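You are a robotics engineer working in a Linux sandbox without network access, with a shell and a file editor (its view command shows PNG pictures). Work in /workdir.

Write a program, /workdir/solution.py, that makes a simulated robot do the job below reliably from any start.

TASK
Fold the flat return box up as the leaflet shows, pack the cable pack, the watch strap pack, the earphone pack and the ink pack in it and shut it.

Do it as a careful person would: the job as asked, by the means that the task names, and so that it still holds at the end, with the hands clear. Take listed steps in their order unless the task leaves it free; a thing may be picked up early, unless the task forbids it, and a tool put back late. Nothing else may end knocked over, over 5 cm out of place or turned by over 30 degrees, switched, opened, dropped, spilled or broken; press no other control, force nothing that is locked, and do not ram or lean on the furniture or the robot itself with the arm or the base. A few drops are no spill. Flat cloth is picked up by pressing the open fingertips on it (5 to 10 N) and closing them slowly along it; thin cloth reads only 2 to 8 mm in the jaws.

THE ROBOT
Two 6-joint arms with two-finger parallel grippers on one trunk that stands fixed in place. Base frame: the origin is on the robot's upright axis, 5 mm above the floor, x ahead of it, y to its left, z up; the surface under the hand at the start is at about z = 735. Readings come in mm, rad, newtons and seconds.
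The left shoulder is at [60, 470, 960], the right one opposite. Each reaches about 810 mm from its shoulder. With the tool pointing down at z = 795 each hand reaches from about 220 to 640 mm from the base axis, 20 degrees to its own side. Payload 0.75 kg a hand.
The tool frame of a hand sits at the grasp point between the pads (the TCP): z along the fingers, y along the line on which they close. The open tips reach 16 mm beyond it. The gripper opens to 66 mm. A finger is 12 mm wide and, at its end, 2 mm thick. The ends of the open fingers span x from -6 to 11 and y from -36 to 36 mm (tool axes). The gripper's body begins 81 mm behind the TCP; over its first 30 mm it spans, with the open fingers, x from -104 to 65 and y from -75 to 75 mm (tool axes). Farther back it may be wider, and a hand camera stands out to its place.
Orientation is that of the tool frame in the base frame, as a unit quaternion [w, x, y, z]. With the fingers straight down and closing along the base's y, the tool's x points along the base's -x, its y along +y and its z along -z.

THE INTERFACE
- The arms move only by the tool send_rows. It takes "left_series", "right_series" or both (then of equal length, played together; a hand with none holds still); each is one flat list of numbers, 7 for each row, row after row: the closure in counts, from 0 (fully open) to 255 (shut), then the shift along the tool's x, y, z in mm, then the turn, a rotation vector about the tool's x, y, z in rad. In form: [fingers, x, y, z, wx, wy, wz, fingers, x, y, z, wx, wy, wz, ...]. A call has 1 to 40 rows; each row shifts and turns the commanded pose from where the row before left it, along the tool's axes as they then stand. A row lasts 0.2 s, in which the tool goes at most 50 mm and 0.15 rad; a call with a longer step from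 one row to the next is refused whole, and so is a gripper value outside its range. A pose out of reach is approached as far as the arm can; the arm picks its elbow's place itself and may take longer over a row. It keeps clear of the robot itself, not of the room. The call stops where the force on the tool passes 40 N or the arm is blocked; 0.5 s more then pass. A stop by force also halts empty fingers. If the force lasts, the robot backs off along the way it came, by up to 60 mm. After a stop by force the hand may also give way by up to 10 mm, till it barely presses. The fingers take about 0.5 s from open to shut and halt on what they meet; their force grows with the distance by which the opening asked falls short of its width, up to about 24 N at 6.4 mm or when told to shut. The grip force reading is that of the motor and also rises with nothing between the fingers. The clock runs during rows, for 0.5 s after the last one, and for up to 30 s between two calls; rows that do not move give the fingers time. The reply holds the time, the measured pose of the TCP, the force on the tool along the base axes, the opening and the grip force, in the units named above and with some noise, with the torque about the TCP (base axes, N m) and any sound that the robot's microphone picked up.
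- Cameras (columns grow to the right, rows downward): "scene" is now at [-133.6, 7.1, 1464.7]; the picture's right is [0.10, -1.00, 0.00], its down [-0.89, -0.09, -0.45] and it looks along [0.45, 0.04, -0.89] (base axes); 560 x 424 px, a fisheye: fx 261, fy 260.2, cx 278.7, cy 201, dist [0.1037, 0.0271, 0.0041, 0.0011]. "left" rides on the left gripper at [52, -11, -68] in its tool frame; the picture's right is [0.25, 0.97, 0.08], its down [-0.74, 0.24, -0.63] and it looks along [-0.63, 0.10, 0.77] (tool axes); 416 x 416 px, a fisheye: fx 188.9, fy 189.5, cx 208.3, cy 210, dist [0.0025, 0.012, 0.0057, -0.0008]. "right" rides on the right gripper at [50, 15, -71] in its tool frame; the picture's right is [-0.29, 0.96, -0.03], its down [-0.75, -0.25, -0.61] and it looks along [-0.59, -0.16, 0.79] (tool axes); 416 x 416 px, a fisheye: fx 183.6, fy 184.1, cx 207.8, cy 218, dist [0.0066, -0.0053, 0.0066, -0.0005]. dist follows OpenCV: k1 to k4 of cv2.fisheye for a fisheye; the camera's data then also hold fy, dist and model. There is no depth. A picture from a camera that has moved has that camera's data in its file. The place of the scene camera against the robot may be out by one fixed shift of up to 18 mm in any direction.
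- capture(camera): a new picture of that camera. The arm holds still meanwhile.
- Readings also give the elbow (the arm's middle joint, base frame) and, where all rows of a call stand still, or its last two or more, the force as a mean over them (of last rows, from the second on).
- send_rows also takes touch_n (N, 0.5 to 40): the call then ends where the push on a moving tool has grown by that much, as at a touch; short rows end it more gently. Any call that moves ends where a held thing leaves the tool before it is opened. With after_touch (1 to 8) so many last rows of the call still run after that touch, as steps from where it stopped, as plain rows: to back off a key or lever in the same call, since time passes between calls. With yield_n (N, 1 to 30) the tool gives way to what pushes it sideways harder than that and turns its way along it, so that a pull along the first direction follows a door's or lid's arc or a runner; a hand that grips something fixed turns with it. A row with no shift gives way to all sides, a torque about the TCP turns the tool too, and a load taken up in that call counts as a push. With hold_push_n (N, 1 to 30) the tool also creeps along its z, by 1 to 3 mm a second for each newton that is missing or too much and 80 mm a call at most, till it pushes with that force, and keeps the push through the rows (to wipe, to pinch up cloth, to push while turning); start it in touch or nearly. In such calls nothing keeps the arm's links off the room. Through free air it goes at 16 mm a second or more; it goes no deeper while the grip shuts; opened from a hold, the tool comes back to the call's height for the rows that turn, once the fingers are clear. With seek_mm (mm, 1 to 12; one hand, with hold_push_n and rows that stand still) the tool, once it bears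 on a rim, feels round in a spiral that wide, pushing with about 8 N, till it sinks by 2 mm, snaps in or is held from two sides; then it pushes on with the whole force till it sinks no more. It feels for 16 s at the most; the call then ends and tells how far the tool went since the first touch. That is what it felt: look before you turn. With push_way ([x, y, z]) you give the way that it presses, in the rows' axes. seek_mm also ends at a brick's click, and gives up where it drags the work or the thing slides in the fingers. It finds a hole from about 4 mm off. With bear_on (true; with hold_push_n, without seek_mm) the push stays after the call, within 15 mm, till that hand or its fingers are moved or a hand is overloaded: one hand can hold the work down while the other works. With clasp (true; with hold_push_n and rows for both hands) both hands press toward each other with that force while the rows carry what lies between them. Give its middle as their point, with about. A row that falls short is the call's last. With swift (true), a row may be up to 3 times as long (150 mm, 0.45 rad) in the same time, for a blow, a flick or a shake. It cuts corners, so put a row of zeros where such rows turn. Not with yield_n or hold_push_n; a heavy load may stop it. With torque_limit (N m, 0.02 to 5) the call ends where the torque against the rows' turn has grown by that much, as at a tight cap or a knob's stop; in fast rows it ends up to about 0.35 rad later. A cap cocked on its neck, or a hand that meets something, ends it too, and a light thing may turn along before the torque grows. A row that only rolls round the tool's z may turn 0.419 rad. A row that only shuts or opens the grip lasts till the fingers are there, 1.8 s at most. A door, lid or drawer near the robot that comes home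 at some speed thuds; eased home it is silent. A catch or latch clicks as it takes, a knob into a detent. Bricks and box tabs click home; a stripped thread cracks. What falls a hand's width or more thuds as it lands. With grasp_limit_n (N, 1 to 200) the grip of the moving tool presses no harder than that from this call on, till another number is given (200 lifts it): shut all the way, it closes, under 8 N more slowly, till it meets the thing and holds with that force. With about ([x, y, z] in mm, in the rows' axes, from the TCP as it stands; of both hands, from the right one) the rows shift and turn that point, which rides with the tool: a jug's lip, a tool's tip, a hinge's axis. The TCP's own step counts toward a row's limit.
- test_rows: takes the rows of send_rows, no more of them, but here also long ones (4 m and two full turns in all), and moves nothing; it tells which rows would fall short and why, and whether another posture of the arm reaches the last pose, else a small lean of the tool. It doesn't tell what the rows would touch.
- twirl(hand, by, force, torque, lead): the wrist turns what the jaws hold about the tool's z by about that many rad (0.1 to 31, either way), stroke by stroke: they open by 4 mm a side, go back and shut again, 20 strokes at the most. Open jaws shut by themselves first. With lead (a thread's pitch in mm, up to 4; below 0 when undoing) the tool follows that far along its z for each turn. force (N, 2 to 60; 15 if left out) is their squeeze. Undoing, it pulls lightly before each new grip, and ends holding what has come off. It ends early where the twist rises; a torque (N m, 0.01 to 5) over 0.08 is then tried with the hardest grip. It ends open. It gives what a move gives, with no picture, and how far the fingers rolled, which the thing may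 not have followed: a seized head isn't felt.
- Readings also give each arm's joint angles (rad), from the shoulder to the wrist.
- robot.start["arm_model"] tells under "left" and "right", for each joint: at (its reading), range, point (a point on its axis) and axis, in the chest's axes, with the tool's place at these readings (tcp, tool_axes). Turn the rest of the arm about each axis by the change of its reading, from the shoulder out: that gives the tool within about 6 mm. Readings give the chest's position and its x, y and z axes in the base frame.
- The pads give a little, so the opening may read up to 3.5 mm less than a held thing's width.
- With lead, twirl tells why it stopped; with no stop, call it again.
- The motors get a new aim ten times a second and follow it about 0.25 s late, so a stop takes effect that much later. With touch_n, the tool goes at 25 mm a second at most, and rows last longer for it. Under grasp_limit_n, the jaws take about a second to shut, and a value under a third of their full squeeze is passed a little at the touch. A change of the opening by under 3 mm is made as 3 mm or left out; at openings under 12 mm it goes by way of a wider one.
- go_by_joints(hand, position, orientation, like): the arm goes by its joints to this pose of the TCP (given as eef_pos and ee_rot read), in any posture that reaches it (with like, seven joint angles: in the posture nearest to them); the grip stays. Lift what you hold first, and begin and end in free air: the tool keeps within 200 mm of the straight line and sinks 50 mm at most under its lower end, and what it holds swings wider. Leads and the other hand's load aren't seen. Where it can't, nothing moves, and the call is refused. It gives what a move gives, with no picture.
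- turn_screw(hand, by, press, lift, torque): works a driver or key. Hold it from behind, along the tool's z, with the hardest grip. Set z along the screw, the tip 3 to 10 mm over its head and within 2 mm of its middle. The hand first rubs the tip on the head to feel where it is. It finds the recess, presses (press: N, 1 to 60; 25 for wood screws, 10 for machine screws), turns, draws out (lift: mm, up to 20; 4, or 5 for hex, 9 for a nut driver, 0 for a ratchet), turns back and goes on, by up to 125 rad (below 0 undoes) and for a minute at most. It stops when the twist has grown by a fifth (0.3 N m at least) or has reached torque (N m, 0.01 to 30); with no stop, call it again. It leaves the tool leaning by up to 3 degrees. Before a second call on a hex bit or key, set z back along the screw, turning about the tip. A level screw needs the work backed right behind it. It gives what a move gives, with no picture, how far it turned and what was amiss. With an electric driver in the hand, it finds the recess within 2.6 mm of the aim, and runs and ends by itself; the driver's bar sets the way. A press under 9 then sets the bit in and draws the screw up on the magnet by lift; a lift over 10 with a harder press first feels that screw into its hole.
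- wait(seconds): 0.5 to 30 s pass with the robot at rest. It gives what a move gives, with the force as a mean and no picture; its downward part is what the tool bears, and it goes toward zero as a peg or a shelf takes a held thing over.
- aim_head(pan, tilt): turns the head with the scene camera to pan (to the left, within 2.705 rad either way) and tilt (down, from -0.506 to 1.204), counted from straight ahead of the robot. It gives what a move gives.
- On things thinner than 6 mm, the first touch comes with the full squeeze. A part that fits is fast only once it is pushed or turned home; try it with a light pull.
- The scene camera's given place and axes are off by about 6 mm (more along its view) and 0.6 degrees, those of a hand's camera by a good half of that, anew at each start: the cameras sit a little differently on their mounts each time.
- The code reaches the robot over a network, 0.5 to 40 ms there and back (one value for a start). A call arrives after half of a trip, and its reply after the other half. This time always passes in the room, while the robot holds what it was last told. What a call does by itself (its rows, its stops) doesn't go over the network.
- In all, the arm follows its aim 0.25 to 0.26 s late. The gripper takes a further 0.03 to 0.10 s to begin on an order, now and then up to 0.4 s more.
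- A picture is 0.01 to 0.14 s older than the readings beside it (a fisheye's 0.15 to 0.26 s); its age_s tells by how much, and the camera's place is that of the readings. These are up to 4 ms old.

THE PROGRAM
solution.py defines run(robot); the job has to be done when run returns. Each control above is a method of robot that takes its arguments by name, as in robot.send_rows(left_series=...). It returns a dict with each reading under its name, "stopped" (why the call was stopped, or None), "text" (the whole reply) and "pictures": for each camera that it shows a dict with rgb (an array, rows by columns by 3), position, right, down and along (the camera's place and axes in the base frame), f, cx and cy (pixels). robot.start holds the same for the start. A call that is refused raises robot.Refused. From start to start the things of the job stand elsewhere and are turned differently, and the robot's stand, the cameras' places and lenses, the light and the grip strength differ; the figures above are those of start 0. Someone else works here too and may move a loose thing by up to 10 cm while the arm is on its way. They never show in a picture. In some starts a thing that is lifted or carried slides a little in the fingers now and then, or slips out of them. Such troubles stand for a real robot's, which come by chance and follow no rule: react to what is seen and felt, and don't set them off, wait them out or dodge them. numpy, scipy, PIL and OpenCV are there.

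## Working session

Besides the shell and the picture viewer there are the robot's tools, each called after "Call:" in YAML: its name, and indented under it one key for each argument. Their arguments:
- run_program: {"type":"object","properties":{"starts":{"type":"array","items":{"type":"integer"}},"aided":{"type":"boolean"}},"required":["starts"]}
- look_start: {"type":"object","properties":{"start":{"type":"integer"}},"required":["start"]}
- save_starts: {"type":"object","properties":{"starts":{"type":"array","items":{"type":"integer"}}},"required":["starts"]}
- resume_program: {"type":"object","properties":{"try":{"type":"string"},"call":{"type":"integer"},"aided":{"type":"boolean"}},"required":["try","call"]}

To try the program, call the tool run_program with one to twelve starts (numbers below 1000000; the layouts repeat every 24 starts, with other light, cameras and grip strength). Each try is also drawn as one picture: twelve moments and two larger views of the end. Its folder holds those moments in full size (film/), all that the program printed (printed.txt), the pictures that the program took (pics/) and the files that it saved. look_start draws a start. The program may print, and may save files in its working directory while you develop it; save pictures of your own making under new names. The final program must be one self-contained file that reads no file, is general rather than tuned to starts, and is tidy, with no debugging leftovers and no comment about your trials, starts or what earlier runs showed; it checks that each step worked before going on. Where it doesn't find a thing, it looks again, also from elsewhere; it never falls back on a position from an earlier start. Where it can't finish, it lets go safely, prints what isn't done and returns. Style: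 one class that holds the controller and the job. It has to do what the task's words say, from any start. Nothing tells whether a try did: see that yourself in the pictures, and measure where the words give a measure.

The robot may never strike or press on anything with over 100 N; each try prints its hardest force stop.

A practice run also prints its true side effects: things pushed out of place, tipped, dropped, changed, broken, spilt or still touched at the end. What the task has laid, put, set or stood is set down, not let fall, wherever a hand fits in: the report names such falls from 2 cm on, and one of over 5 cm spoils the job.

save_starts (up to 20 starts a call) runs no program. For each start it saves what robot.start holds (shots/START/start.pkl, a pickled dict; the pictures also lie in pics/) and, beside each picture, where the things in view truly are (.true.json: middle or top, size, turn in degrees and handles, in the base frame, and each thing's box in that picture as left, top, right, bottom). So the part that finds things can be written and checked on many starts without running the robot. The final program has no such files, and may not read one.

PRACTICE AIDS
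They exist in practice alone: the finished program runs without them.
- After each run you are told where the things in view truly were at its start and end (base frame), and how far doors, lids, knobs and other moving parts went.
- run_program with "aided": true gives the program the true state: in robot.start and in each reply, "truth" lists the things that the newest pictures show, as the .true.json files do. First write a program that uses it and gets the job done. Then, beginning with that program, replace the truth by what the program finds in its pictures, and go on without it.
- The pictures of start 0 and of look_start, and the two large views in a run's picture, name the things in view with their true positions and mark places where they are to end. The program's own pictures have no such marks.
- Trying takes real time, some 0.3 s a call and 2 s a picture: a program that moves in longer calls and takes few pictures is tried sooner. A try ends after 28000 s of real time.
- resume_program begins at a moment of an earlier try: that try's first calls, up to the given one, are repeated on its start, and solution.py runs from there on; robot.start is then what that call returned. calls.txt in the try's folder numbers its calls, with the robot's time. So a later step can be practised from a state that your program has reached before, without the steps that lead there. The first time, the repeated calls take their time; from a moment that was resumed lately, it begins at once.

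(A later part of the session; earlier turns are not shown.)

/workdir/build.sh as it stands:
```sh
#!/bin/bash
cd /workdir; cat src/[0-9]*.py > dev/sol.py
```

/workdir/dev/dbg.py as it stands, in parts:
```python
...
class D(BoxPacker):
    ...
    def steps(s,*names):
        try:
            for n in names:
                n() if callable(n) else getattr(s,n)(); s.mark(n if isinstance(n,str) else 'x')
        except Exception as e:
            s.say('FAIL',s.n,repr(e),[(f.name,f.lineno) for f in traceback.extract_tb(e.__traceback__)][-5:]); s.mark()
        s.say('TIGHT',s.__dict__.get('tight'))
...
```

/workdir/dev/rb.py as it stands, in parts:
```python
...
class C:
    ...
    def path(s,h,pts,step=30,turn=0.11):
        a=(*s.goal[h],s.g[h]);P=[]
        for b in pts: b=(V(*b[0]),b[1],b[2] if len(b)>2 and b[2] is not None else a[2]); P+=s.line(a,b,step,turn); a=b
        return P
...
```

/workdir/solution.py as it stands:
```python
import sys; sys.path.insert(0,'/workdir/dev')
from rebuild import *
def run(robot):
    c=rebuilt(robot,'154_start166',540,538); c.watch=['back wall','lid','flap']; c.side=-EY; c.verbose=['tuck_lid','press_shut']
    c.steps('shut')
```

```bash
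cd /workdir && cat > full.py <<'EOF'
import sys; sys.path.insert(0,'/workdir/dev')
from dbg import *
def run(robot):
    c=D(robot); c.verbose=['pinch_up']; c.watch=['left side','right side','inner wall']
    c.steps('prepare','fold_sides','fold_front','fold_back','pack_all','shut','finish')
EOF
./build.sh; cp full.py solution.py; cat src/0_head.py src/1_arms.py
```

```text
"""Folds the flat return box, puts the four packs in it and shuts it.

Lengths are mm, forces N, joint angles rad and all other angles degrees.
The box frame lies under the middle of the base: x to the right side, y to the lid, z up.
"""
import re
from collections import namedtuple
from contextlib import suppress
from itertools import product

import cv2
import numpy as np
from scipy.ndimage import map_coordinates
from scipy.spatial.transform import Rotation

RIGHT, LEFT, SCENE = "right", "left", "scene"
HANDS = (RIGHT, LEFT)
MIRROR = {RIGHT: 1, LEFT: -1}
EX, EY, UP = np.eye(3)
ZERO = np.zeros(3)

# The gripper: fingertips beyond the TCP, widest opening, and points of its body from the fingertips.
TIP, WIDE = 16.0, 66.0
BODY = np.array([(0, 0, 0), (0, 0, -50), (-104, 20, -105), (-104, -20, -105), (70, 0, -90),
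                 (0, 75, -97), (0, -75, -97), (0, 0, -150), (0, 0, -216)], float)
CAMERA = np.array([50, 0, -87.0])
JOINTS = [0, 1, 3, 4, 5, 6]
STIFFNESS = np.array([70, 320, 227, 25, 130, 10.0])  # N m / rad
FRICTION = np.array([2.5, 9.5, 9.5, 5, 3, 3.5]) / 1000  # rad by which a joint trails its command

# What a hand is to do: the point between its fingertips, its axes, its opening and its push.
Aim = namedtuple("Aim", "tip axes gap force", defaults=(ZERO,))
Panel = namedtuple("Panel", "parent hinge out outline")

CARD = 3.0
SIDE_X, WALL_Y, EAR_Y, LID_X = 86.5, 69.0, 65.6, 82.2
WALL, WALL_TOP, LID = 45.2, 6.5, 127.8


def cut_blank():
    """The panels of the flat blank, each after the panel that it is hinged on."""
    def whole(half):
        return half + [(-x, y) for x, y in half[::-1]]

    panels = {
        "base": (None, (0, 0), (0, 1), whole([(86.5, -69), (86.5, 69)])),
        "front wall": ("base", (0, -69), (0, -1), whole([(87.7, -114.2), (87.7, -69)])),
        "wall top": ("front wall", (0, -114.2), (0, -1), whole([(83.5, -120.7), (83.5, -114.2)])),
        "inner wall": ("wall top", (0, -120.7), (0, -1), whole(
            [(31, -165.3), (33, -168.3), (62, -168.3), (64, -165.3), (80.5, -165.3), (83.2, -120.7)])),
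        "back wall": ("base", (0, 69), (0, 1), whole([(86.5, 69), (86.5, 114.2)])),
        "lid": ("back wall", (0, 114.2), (0, 1), whole([(82.2, 114.2), (82.2, 242)])),
        "flap": ("lid", (0, 242), (0, 1), whole([(77.5, 242), (65.3, 279)])),
    }
    pairs = {
        "side": ("base", (86.5, 0), (1, 0), [(86.5, -65.6), (131.5, -65.6), (131.5, 65.6), (86.5, 65.6)]),
        "front ear": ("side", (110, -65.6), (0, -1),
                      [(89.3, -65.6), (89.3, -125.4), (120.3, -125.4), (129.6, -106), (129.7, -65.6)]),
        "back ear": ("side", (110, 65.6), (0, 1),
                     [(129.7, 65.6), (129.6, 98.5), (120.3, 118.3), (89.3, 118.3), (89.3, 65.6)]),
        "wing": ("lid", (82.2, 180), (1, 0), [(82.2, 120), (90, 123), (97, 127.5), (103, 134),
                                              (111.3, 146), (119, 161), (119, 221), (82.2, 235.5)]),
    }
    for name, (parent, hinge, out, outline) in pairs.items():
        for side, sign in MIRROR.items():
            flip = np.array([sign, 1])
            panels[f"{side} {name}"] = (f"{side} side" if parent == "side" else parent,
                                        hinge * flip, out * flip, (outline * flip)[::sign])
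    return {name: Panel(parent, np.r_[hinge, CARD / 2], np.r_[out, 0.0], np.array(outline, float))
            for name, (parent, hinge, out, outline) in panels.items()}


PANELS = cut_blank()
NAMES = list(PANELS)
FRONT, SPRUNG_BACK = ("front wall", "wall top", "inner wall"), (52, 38, 71)

# The estimate that all pictures refine. For an arm: joint offsets, shift and tilt of its base,
# shift and turn of its camera. Then the scene camera's shift and turn, the box and its folds.
SLOTS = {RIGHT: slice(0, 17), LEFT: slice(17, 34), SCENE: slice(34, 40)}
BOX_X, BOX_Y, BOX_Z, BOX_YAW = range(40, 44)
FOLD = {name: 44 + i for i, name in enumerate(NAMES[1:])}
ARM_DOUBT = [.03, .02, .02, .06, .04, .06, 5, 5, 2, .008, .008, 2.5, 2.5, 2.5, .004, .004, .004]
FIRST_DOUBT = 2 * ARM_DOUBT + [10] * 3 + [.008] * 3 + [30, 30, 15, 10] + [.2] * len(FOLD)
DRIFT = {BOX_X: 8, BOX_Y: 8, BOX_YAW: 3}

# Places in the base frame: the middle of the right arm's part of the table, where the hands wait,
# and where the box is put (x, y, yaw) so that the arms reach the part that is folded next.
TABLE, TABLE_Z = (400, -260), 738
PARKED = {RIGHT: (340, -470, 960), LEFT: (300, 270, 960)}
TURNING_SITE, SIDE_SITE, FRONT_SITE = (345, -300, -10), (430, -300, -10), (365, -305, 10)
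LATCH_SITE, BACK_SITE = (340, -190, -95), (322, -148, -168)
FREE_TABLE, RELAY = ((165, -520, 0), (630, 20, 2000)), (330, 0)
SURE_TABLE = 285  # the table's near edge lies short of this x

TRAY, TRAY_HEIGHT, TRAY_FLOOR = (183, 245), 12, 4
GRIP_HEIGHT, HOVER = 8, 68

# A pack's colour is log(red / green) and log(green / blue), counted from grey; GREY is counted from the card.
# Its outer corner has a place in the box frame, within the room that the lid's wings and flap leave.
Pack = namedtuple("Pack", "name colour size corner")
GREY, ROOM = (-.15, -.27), (71, 52)
PACKS = (Pack("cable pack", (-.9, .6), (36, 67), (-62, 46)),
         Pack("watch strap pack", (.5, .9), (32, 71), (66, -42)),
         Pack("earphone pack", (-.5, -.55), (42, 52), (65, 46)),
         Pack("ink pack", (.37, -.68), (38, 53), (-65, -42)))


def vec(*values):
    return np.array(values, float)


def norm(v):
    return np.linalg.norm(v, axis=-1)


def unit(v):
    return v / (norm(v)[..., None] + 1e-12)


def sin(angle):
    return np.sin(np.radians(angle))


def cos(angle):
    return np.cos(np.radians(angle))


def bearing(x, y):
    return np.degrees(np.arctan2(y, x))


def wrap(angle, period=360):
    return (angle + period / 2) % period - period / 2


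def rotation(vector):
    return cv2.Rodrigues(np.asarray(vector, float))[0]


def rotation_vector(matrix):
    return Rotation.from_matrix(matrix).as_rotvec()


def turn(axis, angle):
    return rotation(axis * np.radians(angle))


def tool(along, closing):
    """Tool axes from the way that the fingers point and the line on which they close."""
    z = unit(along)
    y = unit(closing - z * (z @ closing))
    return np.c_[np.cross(y, z), y, z]


def leaning(closing, lean=ZERO):
    """Tool axes with the fingers down and the gripper leaning along `lean` by its length in degrees."""
    return tool(-unit(lean) * sin(norm(lean)) - UP * cos(norm(lean)), closing)


def flipped(aim):
    return aim._replace(axes=aim.axes * (-1, -1, 1))


def aligned(aims, last):
    """The aims, each with the gripper the same way round as in the one before."""
    result = []
    for aim in aims:
        last = aim if np.sum((aim.axes * last.axes)[:, :2]) > 0 else flipped(aim)
        result.append(last)
    return result


def rising(angle, out=EY):
    return out * cos(angle) + UP * sin(angle)


def beyond(out, *links):
    """The end of a chain of panels (length, angle to the table) on the front or the back of the base."""
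    return out * WALL_Y + CARD / 2 * UP + sum(length * rising(angle, out) for length, angle in links)


def lid_point(wall, lid, reach, inward=0):
    return beyond(EY, (WALL, wall), (reach, wall + lid), (inward, wall + lid + 90))


def grid(reach, step):
    """Level points around the origin, as an image."""
    ticks = np.arange(-reach, reach + 1, step, dtype=float)
    return np.stack(np.meshgrid(ticks, ticks, [0.], indexing="ij"), -1)[:, :, 0]


def project(picture, points):
    """Pixels of points that are given in the axes of a fisheye camera."""
    radius = np.hypot(points[..., 0], points[..., 1]) + 1e-9
    angle = np.arctan2(radius, points[..., 2])
    scale = angle * np.polyval([*picture["dist"][::-1], 1], angle ** 2) / radius
    return points[..., :2] * scale[..., None] * (picture["f"], picture["fy"]) + (picture["cx"], picture["cy"])


def sample(image, pixels):
    return map_coordinates(image, [pixels[..., 1], pixels[..., 0]], order=1)


def climb(score, start, spreads):
    """Searches some slots of a vector for the best score near its start, in ever smaller strides."""
    values, best = start, score(start)
    for stride in (2, 1, .5, .25):
        for _ in range(6):
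            before = best
            for slot, spread in spreads.items():
                for sign in (1, -1):
                    trial = values.copy()
                    trial[slot] += sign * stride * spread
                    value = score(trial) - sum(((trial[k] - start[k]) / spreads[k]) ** 2 for k in spreads)
                    if value > best:
                        values, best = trial, value
                        break
            if best == before:
                break
    return values


def border(block, margin=0, along=(-.4, -.3, -.2, -.1, 0, .1, .2, .3, .4)):
    """Points along the four sides of a level rectangle (x, y, z, yaw, width, length)."""
    points = vec(*[turn(UP, side) @ (.5, part, 0) for side in (0, 90, 180, 270) for part in along])
    return block[:3] + points * (block[4] + 2 * margin, block[5] + 2 * margin, 0) @ turn(UP, block[3]).T


def find_rectangle(level, places, size, margin):
    """The rectangle of about some size around which a map falls off most, and by how much on each side."""
    def cells(block, out):
        return (border(block, out) - places[0, 0])[:, 1::-1] / step

    def drops(block, out):
        return (sample(level, cells(block, -out)) - sample(level, cells(block, out))).reshape(4, -1).mean(1)

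    def stretched(change):
        ahead, behind = change[:2], change[2:4]
        return block + np.r_[turn(UP, block[3])[:, :2] @ (ahead - behind) / 2, change[4], ahead + behind]

    step = norm(places[0, 1] - places[0, 0])
    half = int((norm(size) / 2 + 2.5 * margin) / step)
    found = []
    for yaw, larger in product(range(0, 180, 5), (-.25, 1.25)):
        block = vec(*places[half, half], yaw, *np.add(size, larger * margin))
        kernel = np.zeros((2 * half + 1, 2 * half + 1))
        for sign in (1, -1):
            np.add.at(kernel.T, tuple(np.int32(cells(block, -sign * margin) + .5).T), sign)
        fit = cv2.filter2D(level, -1, kernel)[half:-half, half:-half]
        found.append((fit.max(), vec(*places[half:-half, half:-half].reshape(-1, 3)[fit.argmax()], *block[3:])))
    block = max(found, key=lambda pair: pair[0])[1]
    for out in (.65 * margin, .35 * margin):
        block = stretched(climb(lambda trial: 150 * drops(stretched(trial), out).mean(), np.zeros(5),
                                dict(enumerate(4 * [.8 * margin] + [3]))))
    return block, drops(block, margin / 2)


def require(condition, complaint):
    if not condition:
        raise RuntimeError(complaint)


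class BoxPacker:
    """The controller of both arms, what the cameras know of the box, and the job."""

    def __init__(self, robot):
        self.robot = robot
        self.reply = robot.start
        self.state = np.zeros(len(FIRST_DOUBT))
        self.state[BOX_Z] = TABLE_Z
        self.doubt = np.diag(np.square(FIRST_DOUBT))
        self.troubles = RuntimeError, robot.Refused
        self.hues, self.faces, self.heard, self.tray = {}, {}, "", None
        self.measure_arms()
        self.trace_outlines()
        self.lead = {hand: np.zeros((2, 6)) for hand in HANDS}
        self.way = {hand: np.zeros(6) for hand in HANDS}
        self.wanted = {hand: self.joints(hand) for hand in HANDS}
        self.driven = dict(self.wanted)
        self.aim = {hand: Aim(*self.pose(hand), WIDE) for hand in HANDS}
        self.command = {hand: self.reading(hand) for hand in HANDS}
    # ---------------------------------------------------------------- kinematics

    def measure_arms(self):
        models = self.reply["arm_model"]
        self.shoulder = {hand: np.add(models[hand]["point"][1], self.reply["chest position"]) for hand in HANDS}
        model = models[RIGHT]
        upper, fore, hand = np.diff([model["point"][i] for i in (1, 3, 5)] + [model["tcp"]], axis=0)
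        self.links = norm(upper), norm(fore), norm(hand) + TIP
        self.crank = model["at"][3] - np.arccos(unit(upper) @ unit(fore))
        self.limits = np.array(model["range"])[JOINTS]

    def chain(self, hand, q):
        """Fingertip, tool axes, and a point and the axis of each joint, for an arm without errors."""
        sign = MIRROR[hand]
        plane = rotation(UP * sign * q[0])
        fore = plane @ rotation(EY * (q[1] + q[2])) @ rotation(UP * sign * q[3])
        axes = fore @ rotation(EY * q[4]) @ rotation(UP * sign * q[5])
        shoulder = self.shoulder[hand]
        elbow = shoulder + self.links[0] * plane @ vec(np.sin(q[1] + self.crank), 0, np.cos(q[1] + self.crank))
        wrist = elbow + self.links[1] * fore[:, 2]
        return (wrist + self.links[2] * axes[:, 2], axes, np.array([shoulder, shoulder, elbow, wrist, wrist, wrist]),
                np.array([sign * UP, plane[:, 1], plane[:, 1], sign * fore[:, 2], fore[:, 1], sign * axes[:, 2]]))

    def forward(self, hand, q, errors):
        """Where the fingertips and the tool axes truly are at these joint readings."""
        tip, axes = self.chain(hand, q + errors[:6])[:2]
        tilt = rotation([*errors[9:11], 0])
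        return self.shoulder[hand] + errors[6:9] + tilt @ (tip - self.shoulder[hand]), tilt @ axes

    def inverse(self, hand, aim):
        """The joint readings at which the hand truly meets an aim; out of reach, the arm is straight."""
        errors, sign = self.state[SLOTS[hand]], MIRROR[hand]
        upper, fore, length = self.links
        tilt = rotation([*errors[9:11], 0])
        axes = tilt.T @ aim.axes
        wrist = tilt.T @ (aim.tip - self.shoulder[hand] - errors[6:9]) - length * axes[:, 2]
        swing = np.arctan2(wrist[1], wrist[0])
        bend = np.arccos(np.clip((wrist @ wrist - upper ** 2 - fore ** 2) / (2 * upper * fore), -1, 1))
        pitch = np.arccos(unit(wrist)[2]) - np.arctan2(fore * np.sin(bend), upper + fore * np.cos(bend))
        rest = (rotation(UP * swing) @ rotation(EY * (pitch + bend))).T @ axes
        return vec(sign * swing, pitch - self.crank, bend + self.crank, sign * np.arctan2(rest[1, 2], rest[0, 2]),
                   np.arccos(np.clip(rest[2, 2], -1, 1)), sign * np.arctan2(rest[2, 1], -rest[2, 0])) - errors[:6]

    def reading(self, hand):
        w, x, y, z = self.reply[f"{hand}_ee_rot"]
        axes = Rotation.from_quat([x, y, z, w]).as_matrix()
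        return Aim(self.reply[f"{hand}_eef_pos"] + TIP * axes[:, 2], axes, self.gap(hand))

    def gap(self, hand):
        return self.reply[f"{hand}_finger_gap"]

    def joints(self, hand):
        """The joint readings, refined by the finer reading of the tool's place."""
        q = np.array(self.reply[f"{hand}_joint angles"])[JOINTS]
        tip, axes, points, ways = self.chain(hand, q)
        tcp = tip - TIP * axes[:, 2]
        slope = np.cross(ways, tcp - points)
        return q + np.linalg.solve(slope @ slope.T + 180 ** 2 * np.eye(6), slope @ (self.reply[f"{hand}_eef_pos"] - tcp))

    def pose(self, hand):
        return self.forward(hand, self.joints(hand), self.state[SLOTS[hand]])

    def ease(self, hand, aims):
        """How freely an arm passes through some aims; below zero it doesn't."""
        q = np.unwrap([self.inverse(hand, aim) for aim in aims], axis=0)
        body = np.array([aim.tip + BODY @ aim.axes.T for aim in aims])
        other = self.aim[LEFT if hand == RIGHT else RIGHT]
        apart = norm(body[:, :, None] - (other.tip + BODY @ other.axes.T))
        margins = [self.limits[:, 1] - q - .03, q - self.limits[:, 0] - .03, (q[:, 2] - .45) / 2,
                   np.minimum(q[:, 4] - .25, (2.1 - np.abs(q[:, 3])) / 4),
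                   (norm(body[:, -1, :2] - self.shoulder[hand][:2]) - 170) / 200,
                   np.maximum(body[..., 0] - 165, body[..., 2] - 865) / 150, (apart - 60) / 300]
        return min(.3, *(np.min(margin) for margin in margins)) - .005 * np.abs(q[:, 5]).max()

    def way_round(self, hand, aims):
        """The first of some aims, with the gripper that way round in which the arm passes them all best."""
        return max((aims[0], flipped(aims[0])), key=lambda first: self.ease(hand, aligned(aims, first)))

    # ---------------------------------------------------------------- motion

    def call(self, control, **arguments):
        reply = getattr(self.robot, control)(**arguments)
        if "time_s" in reply:
            self.reply = reply
        self.heard += "".join(re.findall("heard:(.*)", reply["text"]))
        return reply

    def compensate(self, hand, aim):
        """The command under which the soft joints come to rest at an aim and press with its force."""
        q = self.inverse(hand, aim)
        require(np.abs(q - self.wanted[hand]).max() < 1.2, f"the {hand} wrist would have to flip")
        tip, axes, points, ways = self.chain(hand, q)
        torque = np.cross(ways, tip - points) @ aim.force / 1000
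        masses = .81 * points[2] + .6 * points[3] + .6 * (tip - 116 * axes[:, 2]) - 2.01 * points[1]
        load = 9.81e-3 * norm(masses[:2]) - torque[1]
        back, ahead = self.lead[hand] + [-FRICTION, FRICTION]
        back[1] -= max(0, .0028 * load - FRICTION[1])
        driven = q + torque / STIFFNESS
        self.way[hand] = np.clip(self.way[hand] + (driven - self.driven[hand]) / .001, -1, 1)
        self.wanted[hand], self.driven[hand], self.aim[hand] = q, driven, aim
        lead = back + (ahead - back) * (self.way[hand] + 1) / 2
        return Aim(*self.chain(hand, np.clip(driven + lead, *(self.limits + (.005, -.005)).T))[:2], aim.gap)

    @staticmethod
    def steps_needed(start, end, step, swing):
        angle = norm(rotation_vector(start.axes.T @ end.axes))
        return int(max(norm(end.tip - start.tip) / step, angle / swing, norm(end.force - start.force) / 8.5)) + 1

    @staticmethod
    def between(start, end, count):
        swing = rotation_vector(start.axes.T @ end.axes)
        return [Aim(start.tip + (end.tip - start.tip) * part, start.axes @ rotation(swing * part),
                    start.gap + (end.gap - start.gap) * part, start.force + (end.force - start.force) * part)
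                for part in np.arange(1, count + 1) / count]

    def line(self, hand, aims, step=8):
        """A row of aims, at most `step` apart, from the hand's last aim through the given ones."""
        path = [self.aim[hand]]
        for aim in aligned(aims, path[0]):
            path += self.between(path[-1], aim, self.steps_needed(path[-1], aim, step, .11))
        return path[1:]

    def series(self, hand, commands):
        numbers = []
        for new in commands:
            old, self.command[hand] = self.command[hand], new
            shift = old.axes.T @ (new.tip - old.tip - TIP * (new.axes - old.axes)[:, 2])
            numbers += [np.clip(255 * (1 - new.gap / WIDE), 0, 255), *shift, *rotation_vector(old.axes.T @ new.axes)]
        return [float(number) for number in numbers]

    def anchor(self, hand):
        """Commands an arm to where it is, for a pose out of reach leaves its command unknown."""
        with suppress(self.robot.Refused):
            self.call("go_by_joints", hand=hand, position=self.reply[f"{hand}_eef_pos"],
                      orientation=self.reply[f"{hand}_ee_rot"], like=self.reply[f"{hand}_joint angles"])

    def send(self, todo, holding, pushing, options):
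        """Sends rows of commands, and tells what kept the hands from ending them, if anything.

        Card that gives way in the jaws stops a call like a lost load, so the rows are taken up again,
        unless the opening is now less than that of what the hand was `holding`.
        A hand that is `pushing` down on purpose and is stopped by force goes on more lightly.
        """
        stops = 0
        while all(todo.values()):
            rows = {hand: [self.command[hand]] for hand in todo}
            for commands in zip(*todo.values()):
                pairs = list(zip(rows.values(), commands))
                parts = max(self.steps_needed(done[-1], new, 46, .148) for done, new in pairs)
                for done, new in pairs:
                    done += self.between(done[-1], new, parts)
            reply = self.call("send_rows", **options,
                              **{f"{hand}_series": self.series(hand, rows[hand][1:41]) for hand in rows})
            if not reply["stopped"] and "out of reach" not in reply["text"]:
                todo = {hand: rows[hand][41:] for hand in rows}
                continue
            for hand in () if reply["stopped"] else HANDS:
                self.anchor(hand)
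            row = re.search(r"row (\d+)", reply["text"])
            todo = {hand: done[int(row[1]) + 1 if row else 41:] or done[-1:] for hand, done in rows.items()}
            todo = {hand: todo.get(hand, [self.command[hand]] * max(map(len, todo.values()))) for hand in HANDS}
            self.command = {hand: self.reading(hand)._replace(gap=todo[hand][0].gap) for hand in HANDS}
            overloaded = [hand for hand in pushing if f"({hand} hand): the force" in reply["text"]]
            for hand in overloaded:
                todo[hand] = [command._replace(tip=command.tip + 2.5 * UP) for command in todo[hand]]
            if reply["stopped"] and not overloaded and "left the tool" not in reply["text"]:
                return "a hand ran into something"
            if any(self.gap(hand) < least for hand, least in holding.items()):
                return "it slipped from the fingers"
            stops += 1 + len(overloaded)
            if stops > 7:
                return "a hand doesn't get where it should"
        return None

    def play(self, paths, holding=-1, pressing=False, **options):
        """Plays a path of aims for one hand or both; only `pressing` may end short of it."""
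        count = max(map(len, paths.values()))
        todo = {hand: [self.compensate(hand, aim) for aim in aligned(path + path[-1:] * count, self.aim[hand])[:count]]
                for hand, path in paths.items()}
        pushing = [hand for hand in HANDS if any(aim.force[2] < -10 for aim in paths.get(hand, [self.aim[hand]]))]
        complaint = self.send(todo, dict.fromkeys(paths, holding), pushing, options)
        if complaint or any(norm(self.pose(hand)[0] - self.aim[hand].tip) > 30 for hand in paths):
            for hand in paths:
                self.wanted[hand], self.aim[hand] = self.joints(hand), Aim(*self.pose(hand), self.command[hand].gap)
            require(pressing, complaint or "a hand is held back")

    def go(self, hand, *aims, step=8, rest=0, **options):
        path = self.line(hand, aims, step)
        self.play({hand: path + path[-1:] * rest}, **options)

    def shifted(self, hand, shift):
        aim = self.aim[hand]
        return Aim(aim.tip + shift, aim.axes, aim.gap)

    def grip(self, hand, gap, **options):
        self.go(hand, self.aim[hand]._replace(gap=gap), rest=1, **options)
        return self.gap(hand)

    def settle(self, hand, tolerance=1.0):
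        """In free air: learns by how much the joints trail their commands, and makes up for it."""
        for _ in range(2):
            if norm(self.pose(hand)[0] - self.aim[hand].tip) < tolerance:
                return
            short = np.clip(self.wanted[hand] - self.joints(hand), -.015, .015)
            way = self.way[hand]
            self.lead[hand] += (.65 + .15 * np.outer((-1, 1), np.sign(way))) * short * (np.abs(way) > .9)
            self.lead[hand] = np.clip(self.lead[hand], -.02, .02)
            self.way[hand] = np.where(np.abs(short) > .001, np.sign(short), way)
            self.go(hand, self.aim[hand])

    def travel(self, hand, aim, height=None):
        """Rises above the box, swings across by the joints and comes straight down on an aim."""
        start = self.shifted(hand, ZERO)
        level = self.state[BOX_Z] + (height or max(90, self.box_height() + 45))
        first, last = (end._replace(tip=vec(*end.tip[:2], max(end.tip[2], level))) for end in (start, aim))
        path = self.line(hand, [start, self.shifted(hand, 4 * UP), first], 25) if start.tip[2] < level else [start]
        q0, q1 = self.inverse(hand, first), self.inverse(hand, last)
        for q in np.linspace(q0, q1, int(np.max(np.abs(q1 - q0) / [.07, .07, .09, .1, .1, .13])) + 2)[1:]:
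            tip, axes = self.forward(hand, q, self.state[SLOTS[hand]])
            path.append(Aim(vec(*tip[:2], max(tip[2], level)), axes, aim.gap))
        return path + self.between(last, aim, self.steps_needed(last, aim, 15, .11))

    def fly(self, hand, aim, *later, height=None, **options):
        """Travels to an aim, the way round that suits the later aims too."""
        first = self.way_round(hand, [aim, *later])
        require(self.ease(hand, aligned([aim, *later], first)) > -.1, f"the {hand} arm doesn't reach there")
        self.play({hand: self.travel(hand, first, height)}, **options)
        self.settle(hand)

    def park(self, *hands):
        paths = {hand: self.travel(hand, Aim(vec(*PARKED[hand]), leaning(EY), self.aim[hand].gap))
                 for hand in hands if norm(self.aim[hand].tip - PARKED[hand]) > 1}
        if paths:
            self.play(paths)

    def pause(self, seconds):
        self.call("wait", seconds=seconds)

    # ---------------------------------------------------------------- the box frame

    def origin(self):
        return self.state[BOX_X:BOX_YAW]

    def heading(self):
        return turn(UP, self.state[BOX_YAW])

    def place(self, point):
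        return self.origin() + self.heading() @ point

    def fold(self, name):
        return self.state[FOLD[name]]

    def expect(self, names, angles):
        self.state[[FOLD[name] for name in names]] = angles

    def at(self, point, axes, gap=0., finger=0, ask=None, force=ZERO):
        """An aim in the box frame: the fingertip on the tool's +y or -y side, or their middle, at a point.

        The fingers are expected to stand `gap` apart; with `ask` they are told another opening, to squeeze.
        """
        return Aim(self.place(point - axes[:, 1] * finger * gap / 2), self.heading() @ axes,
                   gap if ask is None else ask, self.heading() @ force)

    def fingertip(self, hand, side=ZERO):
        """Where the fingertip on that side is in the box frame."""
        tip, axes = self.pose(hand)
        closing = axes[:, 1] @ self.heading()
        return (tip - self.origin()) @ self.heading() + closing * np.sign(closing @ side) * self.gap(hand) / 2
```

Call:
run_program:
  starts: [172,173,174,175,176,177,178,179,180,181,182,183]
  aided: true

```text
start 172: the program ran to its end; ended at 1167 s after 574 calls; force stops 0; side effects: none; picture: runs/163_start172/film.png
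truly, at the start (base frame, mm): flat return box middle [315.0, -120.0, 736.0], turned -89.0 degrees; cable pack middle [302.0, 94.0, 747.0], turned -144.0 degrees; flat return box inside top [317.0, -120.0, 737.0], turned -89.0 degrees; watch strap pack middle [304.0, 173.0, 747.0], turned -143.0 degrees; earphone pack middle [401.0, 96.0, 748.0], turned 105.0 degrees; ink pack middle [413.0, 186.0, 748.0], turned 105.0 degrees; flat return box back wall middle [407.0, -119.0, 736.0], turned to -0.0 degrees (shut 90.0, open 0.0); flat return box right back ear middle [408.0, -227.0, 736.0], turned to 0.0 degrees (shut 90.0, open 0.0); flat return box right side middle [317.0, -229.0, 736.0], turned to 0.0 degrees (shut 90.0, open 0.0); goods tray middle [359.0, 134.0, 740.0], turned 91.0 degrees; flat return box lid middle [493.0, -117.0, 736.0], turned to 0.0 degrees (shut 90.0, open 0.0); flat return box right lid wing middle [498.0, -216.0, 736.0], turned to 0.0 degrees (shut 90.0, open 0.0); flat return box left back ear middle [405.0, -10.0, 736.0], turned to 0.0 degrees (shut 90.0, open 0.0); flat return box front wall middle [223.0, -121.0, 736.0], turned to -0.0 degrees (shut 90.0, open 0.0); flat return box right front ear middle [223.0, -230.0, 736.0], turned to -0.0 degrees (shut 90.0, open 0.0); flat return box left side middle [314.0, -11.0, 736.0], turned to 0.0 degrees (shut 90.0, open 0.0)
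truly, at the end (base frame, mm): flat return box inside top [424.0, -315.0, 737.0], turned -123.0 degrees; ink pack middle [424.0, -267.0, 747.0], turned 148.0 degrees; flat return box right lid wing middle [383.0, -384.0, 764.0], turned to 94.9 degrees (shut 90.0, open 0.0); flat return box right side middle [376.0, -387.0, 759.0], turned to 90.6 degrees (shut 90.0, open 0.0); flat return box lid middle [429.0, -318.0, 781.0], turned to 92.8 degrees (shut 90.0, open 0.0); flat return box wall top middle [367.0, -279.0, 781.0], turned to 89.9 degrees (shut 90.0, open 0.0); goods tray middle [359.0, 134.0, 740.0], turned 91.0 degrees; flat return box lid flap middle [374.0, -283.0, 763.0], turned to 85.3 degrees (shut 90.0, open 0.0); flat return box back wall middle [482.0, -352.0, 759.0], turned to 87.2 degrees (shut 90.0, open 0.0); flat return box inner wall middle [370.0, -280.0, 759.0], turned to 90.7 degrees (shut 90.0, open 0.0); flat return box front wall middle [365.0, -277.0, 759.0], turned to 89.4 degrees (shut 90.0, open 0.0); flat return box left side middle [470.0, -241.0, 759.0], turned to 89.2 degrees (shut 90.0, open 0.0); red t-shirt middle [546.0, 411.0, 771.0], its own corners (two of the hem, then the upper outer ends) [[479.0, 413.0, 740.0], [540.0, 411.0, 740.0], [586.0, 323.0, 740.0], [486.0, 469.0, 739.0]], the middle of its top edge [650.0, 394.0, 740.0], 19% lying open; returns basket middle [556.0, 403.0, 766.0], turned -86.0 degrees
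truly, parts that move: flat return box back wall turns from 90 (shut) to 0 (open) degrees: -0 at the start, -1.1 to 90.6 on the way, 87.2 at the end; flat return box right back ear turns from 90 (shut) to 0 (open) degrees: 0 at the start, -47.5 to 152.5 on the way, 89.4 at the end; flat return box right side turns from 90 (shut) to 0 (open) degrees: 0 at the start, 0 to 151.4 on the way, 90.6 at the end; flat return box lid turns from 90 (shut) to 0 (open) degrees: 0 at the start, -2.6 to 92.8 on the way, 92.8 at the end; flat return box right lid wing turns from 90 (shut) to 0 (open) degrees: 0 at the start, 0 to 172 on the way, 94.9 at the end; flat return box left back ear turns from 90 (shut) to 0 (open) degrees: 0 at the start, -22.3 to 153 on the way, 89.3 at the end; flat return box front wall turns from 90 (shut) to 0 (open) degrees: -0 at the start, -0.1 to 90.7 on the way, 89.4 at the end; flat return box right front ear turns from 90 (shut) to 0 (open) degrees: -0 at the start, -47.6 to 154 on the way, 89.6 at the end

start 173: the program ran to its end; ended at 1243 s after 606 calls; force stops 0; side effects: none; picture: runs/163_start173/film.png
truly, at the start (base frame, mm): flat return box middle [483.0, -253.0, 734.0], turned 172.0 degrees; cable pack middle [495.0, 126.0, 745.0], turned 125.0 degrees; flat return box inside top [483.0, -255.0, 736.0], turned 172.0 degrees; watch strap pack middle [526.0, 53.0, 745.0], turned 179.0 degrees; earphone pack middle [380.0, 94.0, 746.0], turned 46.0 degrees; ink pack middle [424.0, 44.0, 746.0], turned 153.0 degrees; goods tray middle [455.0, 83.0, 739.0], turned -77.0 degrees; flat return box right front ear middle [389.0, -144.0, 734.0], turned to -0.0 degrees (shut 90.0, open 0.0); flat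 return box right side middle [375.0, -237.0, 734.0], turned to 0.0 degrees (shut 90.0, open 0.0); flat return box right back ear middle [363.0, -328.0, 734.0], turned to 0.0 degrees (shut 90.0, open 0.0); flat return box front wall middle [497.0, -162.0, 734.0], turned to -0.0 degrees (shut 90.0, open 0.0); flat return box inner wall middle [504.0, -112.0, 734.0], turned to 0.0 degrees (shut 90.0, open 0.0); flat return box wall top middle [501.0, -137.0, 734.0], turned to -0.0 degrees (shut 90.0, open 0.0); flat return box back wall middle [470.0, -344.0, 734.0], turned to -0.0 degrees (shut 90.0, open 0.0); flat return box right lid wing middle [359.0, -418.0, 734.0], turned to 0.0 degrees (shut 90.0, open 0.0); flat return box lid middle [458.0, -430.0, 734.0], turned to 0.0 degrees (shut 90.0, open 0.0)
truly, at the end (base frame, mm): cable pack middle [468.0, -291.0, 744.0], turned 147.0 degrees; flat return box inside top [427.0, -306.0, 736.0], turned -123.0 degrees; earphone pack middle [426.0, -350.0, 745.0], turned 147.0 degrees; ink pack middle [428.0, -260.0, 745.0], turned -31.0 degrees; flat return box right lid wing middle [385.0, -373.0, 762.0], turned to 101.2 degrees (shut 90.0, open 0.0); flat return box right side middle [377.0, -377.0, 757.0], turned to 89.6 degrees (shut 90.0, open 0.0); flat return box right back ear middle [446.0, -393.0, 757.0], turned to 89.4 degrees (shut 90.0, open 0.0); flat return box lid middle [431.0, -309.0, 779.0], turned to 92.8 degrees (shut 90.0, open 0.0); flat return box wall top middle [370.0, -269.0, 779.0], turned to 92.6 degrees (shut 90.0, open 0.0); flat return box back wall middle [484.0, -344.0, 757.0], turned to 87.2 degrees (shut 90.0, open 0.0); flat return box lid flap middle [377.0, -273.0, 761.0],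 turned to 85.5 degrees (shut 90.0, open 0.0); flat return box inner wall middle [373.0, -271.0, 757.0], turned to 87.7 degrees (shut 90.0, open 0.0); flat return box front wall middle [367.0, -267.0, 757.0], turned to 89.4 degrees (shut 90.0, open 0.0); flat return box left back ear middle [514.0, -290.0, 757.0], turned to 89.4 degrees (shut 90.0, open 0.0); goods tray middle [445.0, 80.0, 739.0], turned -79.0 degrees; flat return box left side middle [473.0, -233.0, 757.0], turned to 89.6 degrees (shut 90.0, open 0.0)
truly, parts that move: flat return box right front ear turns from 90 (shut) to 0 (open) degrees: -0 at the start, -27.9 to 153.4 on the way, 89.6 at the end; flat return box right side turns from 90 (shut) to 0 (open) degrees: 0 at the start, 0 to 146.4 on the way, 89.6 at the end; flat return box right back ear turns from 90 (shut) to 0 (open) degrees: 0 at the start, -27.9 to 152.2 on the way, 89.4 at the end; flat return box front wall turns from 90 (shut) to 0 (open) degrees: -0 at the start, -0.1 to 90.7 on the way, 89.4 at the end; flat return box inner wall turns from 90 (shut) to 0 (open) degrees: 0 at the start, -0.1 to 127.9 on the way, 87.7 at the end; flat return box wall top turns from 90 (shut) to 0 (open) degrees: -0 at the start, -3.1 to 92.8 on the way, 92.6 at the end; flat return box back wall turns from 90 (shut) to 0 (open) degrees: -0 at the start, -1.2 to 90.6 on the way, 87.2 at the end; flat return box right lid wing turns from 90 (shut) to 0 (open) degrees: 0 at the start, 0 to 172 on the way, 101.2 at the end

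start 174: the program ran to its end; ended at 1188 s after 577 calls; force stops 1, the hardest at 40 N; side effects: none; picture: runs/163_start174/film.png
truly, at the start (base frame, mm): flat return box middle [459.0, -269.0, 747.0], turned -112.0 degrees; cable pack middle [463.0, 124.0, 758.0], turned 50.0 degrees; flat return box inside top [461.0, -270.0, 748.0], turned -112.0 degrees; watch strap pack middle [453.0, 68.0, 758.0], turned -122.0 degrees; earphone pack middle [364.0, 31.0, 759.0], turned 94.0 degrees; ink pack middle [367.0, 121.0, 759.0], turned -22.0 degrees; flat return box wall top middle [350.0, -226.0, 747.0], turned to -0.0 degrees (shut 90.0, open 0.0); flat return box inner wall middle [326.0, -217.0, 747.0], turned to 0.0 degrees (shut 90.0, open 0.0); flat return box front wall middle [374.0, -236.0, 747.0], turned to -0.0 degrees (shut 90.0, open 0.0); flat return box left front ear middle [412.0, -133.0, 747.0], turned to -0.0 degrees (shut 90.0, open 0.0); flat return box right front ear middle [331.0, -336.0, 747.0], turned to -0.0 degrees (shut 90.0, open 0.0); flat return box left side middle [499.0, -168.0, 747.0], turned to 0.0 degrees (shut 90.0, open 0.0); flat return box right side middle [419.0, -371.0, 747.0], turned to 0.0 degrees (shut 90.0, open 0.0); goods tray middle [408.0, 93.0, 752.0], turned -82.0 degrees; flat return box back wall middle [545.0, -303.0, 747.0], turned to -0.0 degrees (shut 90.0, open 0.0); flat return box left back ear middle [584.0, -202.0, 747.0], turned to 0.0 degrees (shut 90.0, open 0.0)
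truly, at the end (base frame, mm): cable pack middle [460.0, -302.0, 757.0], turned 147.0 degrees; flat return box inside top [419.0, -313.0, 748.0], turned -123.0 degrees; earphone pack middle [417.0, -358.0, 758.0], turned 148.0 degrees; ink pack middle [420.0, -268.0, 758.0], turned 148.0 degrees; flat return box right lid wing middle [377.0, -382.0, 775.0], turned to 95.1 degrees (shut 90.0, open 0.0); flat return box right side middle [370.0, -384.0, 770.0], turned to 90.1 degrees (shut 90.0, open 0.0); flat return box right back ear middle [440.0, -399.0, 769.0], turned to 89.4 degrees (shut 90.0, open 0.0); flat return box lid middle [424.0, -316.0, 791.0], turned to 93.2 degrees (shut 90.0, open 0.0); flat return box wall top middle [362.0, -276.0, 792.0], turned to 93.1 degrees (shut 90.0, open 0.0); flat return box back wall middle [476.0, -350.0, 770.0], turned to 87.2 degrees (shut 90.0, open 0.0); flat return box lid flap middle [369.0, -280.0, 773.0], turned to 84.9 degrees (shut 90.0, open 0.0); flat return box inner wall middle [365.0, -278.0, 769.0], turned to 87.4 degrees (shut 90.0, open 0.0); flat return box front wall middle [360.0, -274.0, 770.0], turned to 89.4 degrees (shut 90.0, open 0.0); goods tray middle [405.0, 88.0, 752.0], turned -83.0 degrees; flat return box left back ear middle [506.0, -297.0, 770.0], turned to 89.4 degrees (shut 90.0, open 0.0); flat return box left lid wing middle [466.0, -246.0, 775.0], turned to 89.7 degrees (shut 90.0, open 0.0)
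truly, parts that move: flat return box wall top turns from 90 (shut) to 0 (open) degrees: -0 at the start, -0.8 to 93.2 on the way, 93.1 at the end; flat return box inner wall turns from 90 (shut) to 0 (open) degrees: 0 at the start, -0.1 to 129.4 on the way, 87.4 at the end; flat return box front wall turns from 90 (shut) to 0 (open) degrees: -0 at the start, -0.1 to 90.7 on the way, 89.4 at the end; flat return box left front ear turns from 90 (shut) to 0 (open) degrees: -0 at the start, -32.7 to 153.3 on the way, 89.6 at the end; flat return box right front ear turns from 90 (shut) to 0 (open) degrees: -0 at the start, -35.1 to 152.6 on the way, 89.6 at the end; flat return box left side turns from 90 (shut) to 0 (open) degrees: 0 at the start, 0 to 147.7 on the way, 89.6 at the end; flat return box right side turns from 90 (shut) to 0 (open) degrees: 0 at the start, 0 to 148.2 on the way, 90.1 at the end; flat return box back wall turns from 90 (shut) to 0 (open) degrees: -0 at the start, -1 to 90.6 on the way, 87.2 at the end

start 175: the program ran to its end; ended at 1343 s after 657 calls; force stops 2, the hardest at 46 N; side effects: none; picture: runs/163_start175/film.png
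truly, at the start (base frame, mm): flat return box middle [479.0, -287.0, 745.0], turned 165.0 degrees; cable pack middle [437.0, 9.0, 757.0], turned -157.0 degrees; flat return box inside top [479.0, -289.0, 747.0], turned 165.0 degrees; watch strap pack middle [438.0, 94.0, 757.0], turned -55.0 degrees; earphone pack middle [544.0, 22.0, 758.0], turned 133.0 degrees; ink pack middle [533.0, 102.0, 758.0], turned 10.0 degrees; flat return box right front ear middle [398.0, -168.0, 745.0], turned to -0.0 degrees (shut 90.0, open 0.0); flat return box right side middle [374.0, -259.0, 745.0], turned to 0.0 degrees (shut 90.0, open 0.0); flat return box front wall middle [502.0, -198.0, 745.0], turned to -0.0 degrees (shut 90.0, open 0.0); flat return box right back ear middle [351.0, -348.0, 745.0], turned to 0.0 degrees (shut 90.0, open 0.0); flat return box wall top middle [509.0, -173.0, 745.0], turned to -0.0 degrees (shut 90.0, open 0.0); flat return box inner wall middle [515.0, -148.0, 745.0], turned to 0.0 degrees (shut 90.0, open 0.0); flat return box back wall middle [456.0, -376.0, 745.0], turned to -0.0 degrees (shut 90.0, open 0.0); flat return box right lid wing middle [338.0, -437.0, 745.0], turned to 0.0 degrees (shut 90.0, open 0.0); flat return box left front ear middle [609.0, -223.0, 745.0], turned to -0.0 degrees (shut 90.0, open 0.0); flat return box left side middle [585.0, -314.0, 745.0], turned to 0.0 degrees (shut 90.0, open 0.0)
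truly, at the end (base frame, mm): flat return box middle [433.0, -304.0, 745.0], turned -122.0 degrees; cable pack middle [474.0, -290.0, 756.0], turned -30.0 degrees; earphone pack middle [431.0, -360.0, 757.0], turned 146.0 degrees; ink pack middle [432.0, -256.0, 757.0], turned 151.0 degrees; flat return box right lid wing middle [394.0, -373.0, 778.0], turned to 100.8 degrees (shut 90.0, open 0.0); flat return box right side middle [387.0, -378.0, 768.0], turned to 89.6 degrees (shut 90.0, open 0.0); flat return box right back ear middle [456.0, -391.0, 768.0], turned to 89.3 degrees (shut 90.0, open 0.0); flat return box lid middle [439.0, -308.0, 794.0], turned to 89.5 degrees (shut 90.0, open 0.0); flat return box wall top middle [377.0, -269.0, 791.0], turned to 83.1 degrees (shut 90.0, open 0.0); flat return box lid flap middle [385.0, -274.0, 780.0], turned to 89.3 degrees (shut 90.0, open 0.0); flat return box back wall middle [493.0, -342.0, 768.0], turned to 86.9 degrees (shut 90.0, open 0.0); flat return box inner wall middle [381.0, -271.0, 769.0], turned to 95.9 degrees (shut 90.0, open 0.0); flat return box front wall middle [375.0, -267.0, 768.0], turned to 89.4 degrees (shut 90.0, open 0.0); flat return box left back ear middle [522.0, -288.0, 768.0], turned to 89.3 degrees (shut 90.0, open 0.0); flat return box left lid wing middle [479.0, -239.0, 778.0], turned to 98.0 degrees (shut 90.0, open 0.0); flat return box left side middle [480.0, -231.0, 768.0], turned to 89.6 degrees (shut 90.0, open 0.0)
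truly, parts that move: flat return box right front ear turns from 90 (shut) to 0 (open) degrees: -0 at the start, -22.8 to 152.9 on the way, 89.6 at the end; flat return box right side turns from 90 (shut) to 0 (open) degrees: 0 at the start, 0 to 146.1 on the way, 89.6 at the end; flat return box front wall turns from 90 (shut) to 0 (open) degrees: -0 at the start, -0.1 to 90.6 on the way, 89.4 at the end; flat return box right back ear turns from 90 (shut) to 0 (open) degrees: 0 at the start, -23.2 to 152.1 on the way, 89.3 at the end; flat return box wall top turns from 90 (shut) to 0 (open) degrees: -0 at the start, -0 to 85.8 on the way, 83.1 at the end; flat return box inner wall turns from 90 (shut) to 0 (open) degrees: 0 at the start, 0 to 126 on the way, 95.9 at the end; flat return box back wall turns from 90 (shut) to 0 (open) degrees: -0 at the start, -1.5 to 91 on the way, 86.9 at the end; flat return box right lid wing turns from 90 (shut) to 0 (open) degrees: 0 at the start, 0 to 172 on the way, 100.8 at the end

start 176: the program ran to its end; ended at 1206 s after 591 calls; force stops 0; side effects: none; picture: runs/163_start176/film.png
truly, at the start (base frame, mm): flat return box middle [325.0, -179.0, 733.0], turned -75.0 degrees; cable pack middle [336.0, 156.0, 745.0], turned -7.0 degrees; flat return box inside top [326.0, -178.0, 735.0], turned -75.0 degrees; watch strap pack middle [358.0, 96.0, 744.0], turned -84.0 degrees; earphone pack middle [456.0, 136.0, 746.0], turned -121.0 degrees; ink pack middle [392.0, 200.0, 746.0], turned -54.0 degrees; goods tray middle [383.0, 143.0, 738.0], turned 118.0 degrees; flat return box left side middle [296.0, -73.0, 733.0], turned to 0.0 degrees (shut 90.0, open 0.0); flat return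 box left back ear middle [384.0, -50.0, 733.0], turned to 0.0 degrees (shut 90.0, open 0.0); flat return box back wall middle [413.0, -155.0, 733.0], turned to -0.0 degrees (shut 90.0, open 0.0); flat return box front wall middle [236.0, -203.0, 733.0], turned to -0.0 degrees (shut 90.0, open 0.0); flat return box left front ear middle [205.0, -98.0, 733.0], turned to -0.0 degrees (shut 90.0, open 0.0); red t-shirt middle [593.0, 399.0, 768.0], its own corners (two of the hem, then the upper outer ends) [[525.0, 401.0, 737.0], [586.0, 399.0, 737.0], [633.0, 312.0, 737.0], [531.0, 457.0, 736.0]], the middle of its top edge [696.0, 383.0, 737.0], 19% lying open; flat return box left lid wing middle [473.0, -36.0, 733.0], turned to 0.0 degrees (shut 90.0, open 0.0); flat return box wall top middle [211.0, -209.0, 733.0], turned to -0.0 degrees (shut 90.0, open 0.0); flat return box lid middle [497.0, -132.0, 733.0], turned to -0.0 degrees (shut 90.0, open 0.0)
truly, at the end (base frame, mm): flat return box inside top [437.0, -306.0, 735.0], turned -123.0 degrees; ink pack middle [438.0, -255.0, 745.0], turned -33.0 degrees; flat return box right lid wing middle [396.0, -375.0, 760.0], turned to 96.3 degrees (shut 90.0, open 0.0); flat return box right side middle [389.0, -377.0, 756.0], turned to 90.5 degrees (shut 90.0, open 0.0); flat return box lid middle [442.0, -309.0, 777.0], turned to 93.7 degrees (shut 90.0, open 0.0); flat return box wall top middle [381.0, -269.0, 778.0], turned to 91.2 degrees (shut 90.0, open 0.0); goods tray middle [383.0, 136.0, 738.0], turned 117.0 degrees; flat return box back wall middle [495.0, -344.0, 756.0], turned to 87.3 degrees (shut 90.0, open 0.0); flat return box lid flap middle [387.0, -273.0, 758.0], turned to 84.5 degrees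 (shut 90.0, open 0.0); flat return box inner wall middle [384.0, -271.0, 756.0], turned to 89.2 degrees (shut 90.0, open 0.0); flat return box front wall middle [378.0, -267.0, 756.0], turned to 89.4 degrees (shut 90.0, open 0.0); flat return box left side middle [484.0, -233.0, 756.0], turned to 89.4 degrees (shut 90.0, open 0.0); red t-shirt middle [593.0, 399.0, 768.0], its own corners (two of the hem, then the upper outer ends) [[525.0, 401.0, 737.0], [586.0, 399.0, 737.0], [633.0, 312.0, 737.0], [531.0, 457.0, 736.0]], the middle of its top edge [696.0, 383.0, 737.0], 19% lying open; returns basket middle [602.0, 392.0, 762.0], turned -86.0 degrees
truly, parts that move: flat return box left side turns from 90 (shut) to 0 (open) degrees: 0 at the start, 0 to 146.1 on the way, 89.4 at the end; flat return box left back ear turns from 90 (shut) to 0 (open) degrees: 0 at the start, -23.4 to 152.3 on the way, 89.4 at the end; flat return box back wall turns from 90 (shut) to 0 (open) degrees: -0 at the start, -1.3 to 90.6 on the way, 87.3 at the end; flat return box front wall turns from 90 (shut) to 0 (open) degrees: -0 at the start, -0.3 to 90.7 on the way, 89.4 at the end; flat return box left front ear turns from 90 (shut) to 0 (open) degrees: -0 at the start, -23 to 151.3 on the way, 89.6 at the end; flat return box left lid wing turns from 90 (shut) to 0 (open) degrees: 0 at the start, 0 to 166.9 on the way, 93 at the end; flat return box wall top turns from 90 (shut) to 0 (open) degrees: -0 at the start, -1.5 to 91.4 on the way, 91.2 at the end; flat return box lid turns from 90 (shut) to 0 (open) degrees: -0 at the start, -2.5 to 93.8 on the way, 93.7 at the end

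start 177: the program ran to its end; ended at 1154 s after 568 calls; force stops 0; side effects: none; picture: runs/163_start177/film.png
truly, at the start (base frame, mm): flat return box middle [369.0, -105.0, 738.0], turned -104.0 degrees; cable pack middle [306.0, 94.0, 749.0], turned -79.0 degrees; flat return box inside top [371.0, -106.0, 739.0], turned -104.0 degrees; watch strap pack middle [308.0, 174.0, 749.0], turned 147.0 degrees; earphone pack middle [417.0, 98.0, 750.0], turned -119.0 degrees; ink pack middle [388.0, 170.0, 750.0], turned 52.0 degrees; flat return box front wall middle [280.0, -83.0, 738.0], turned to -0.0 degrees (shut 90.0, open 0.0); flat return box right side middle [343.0, -211.0, 738.0], turned to 0.0 degrees (shut 90.0, open 0.0); flat return box wall top middle [255.0, -77.0, 738.0], turned to -0.0 degrees (shut 90.0, open 0.0); flat return box right front ear middle [252.0, -189.0, 738.0], turned to -0.0 degrees (shut 90.0, open 0.0); flat return box inner wall middle [230.0, -71.0, 738.0], turned to 0.0 degrees (shut 90.0, open 0.0); flat return box back wall middle [459.0, -127.0, 738.0], turned to -0.0 degrees (shut 90.0, open 0.0); flat return box left side middle [396.0, 1.0, 738.0], turned to 0.0 degrees (shut 90.0, open 0.0); flat return box right back ear middle [432.0, -233.0, 738.0], turned to 0.0 degrees (shut 90.0, open 0.0); flat return box left front ear middle [304.0, 23.0, 738.0], turned to -0.0 degrees (shut 90.0, open 0.0); goods tray middle [352.0, 139.0, 742.0], turned 89.0 degrees
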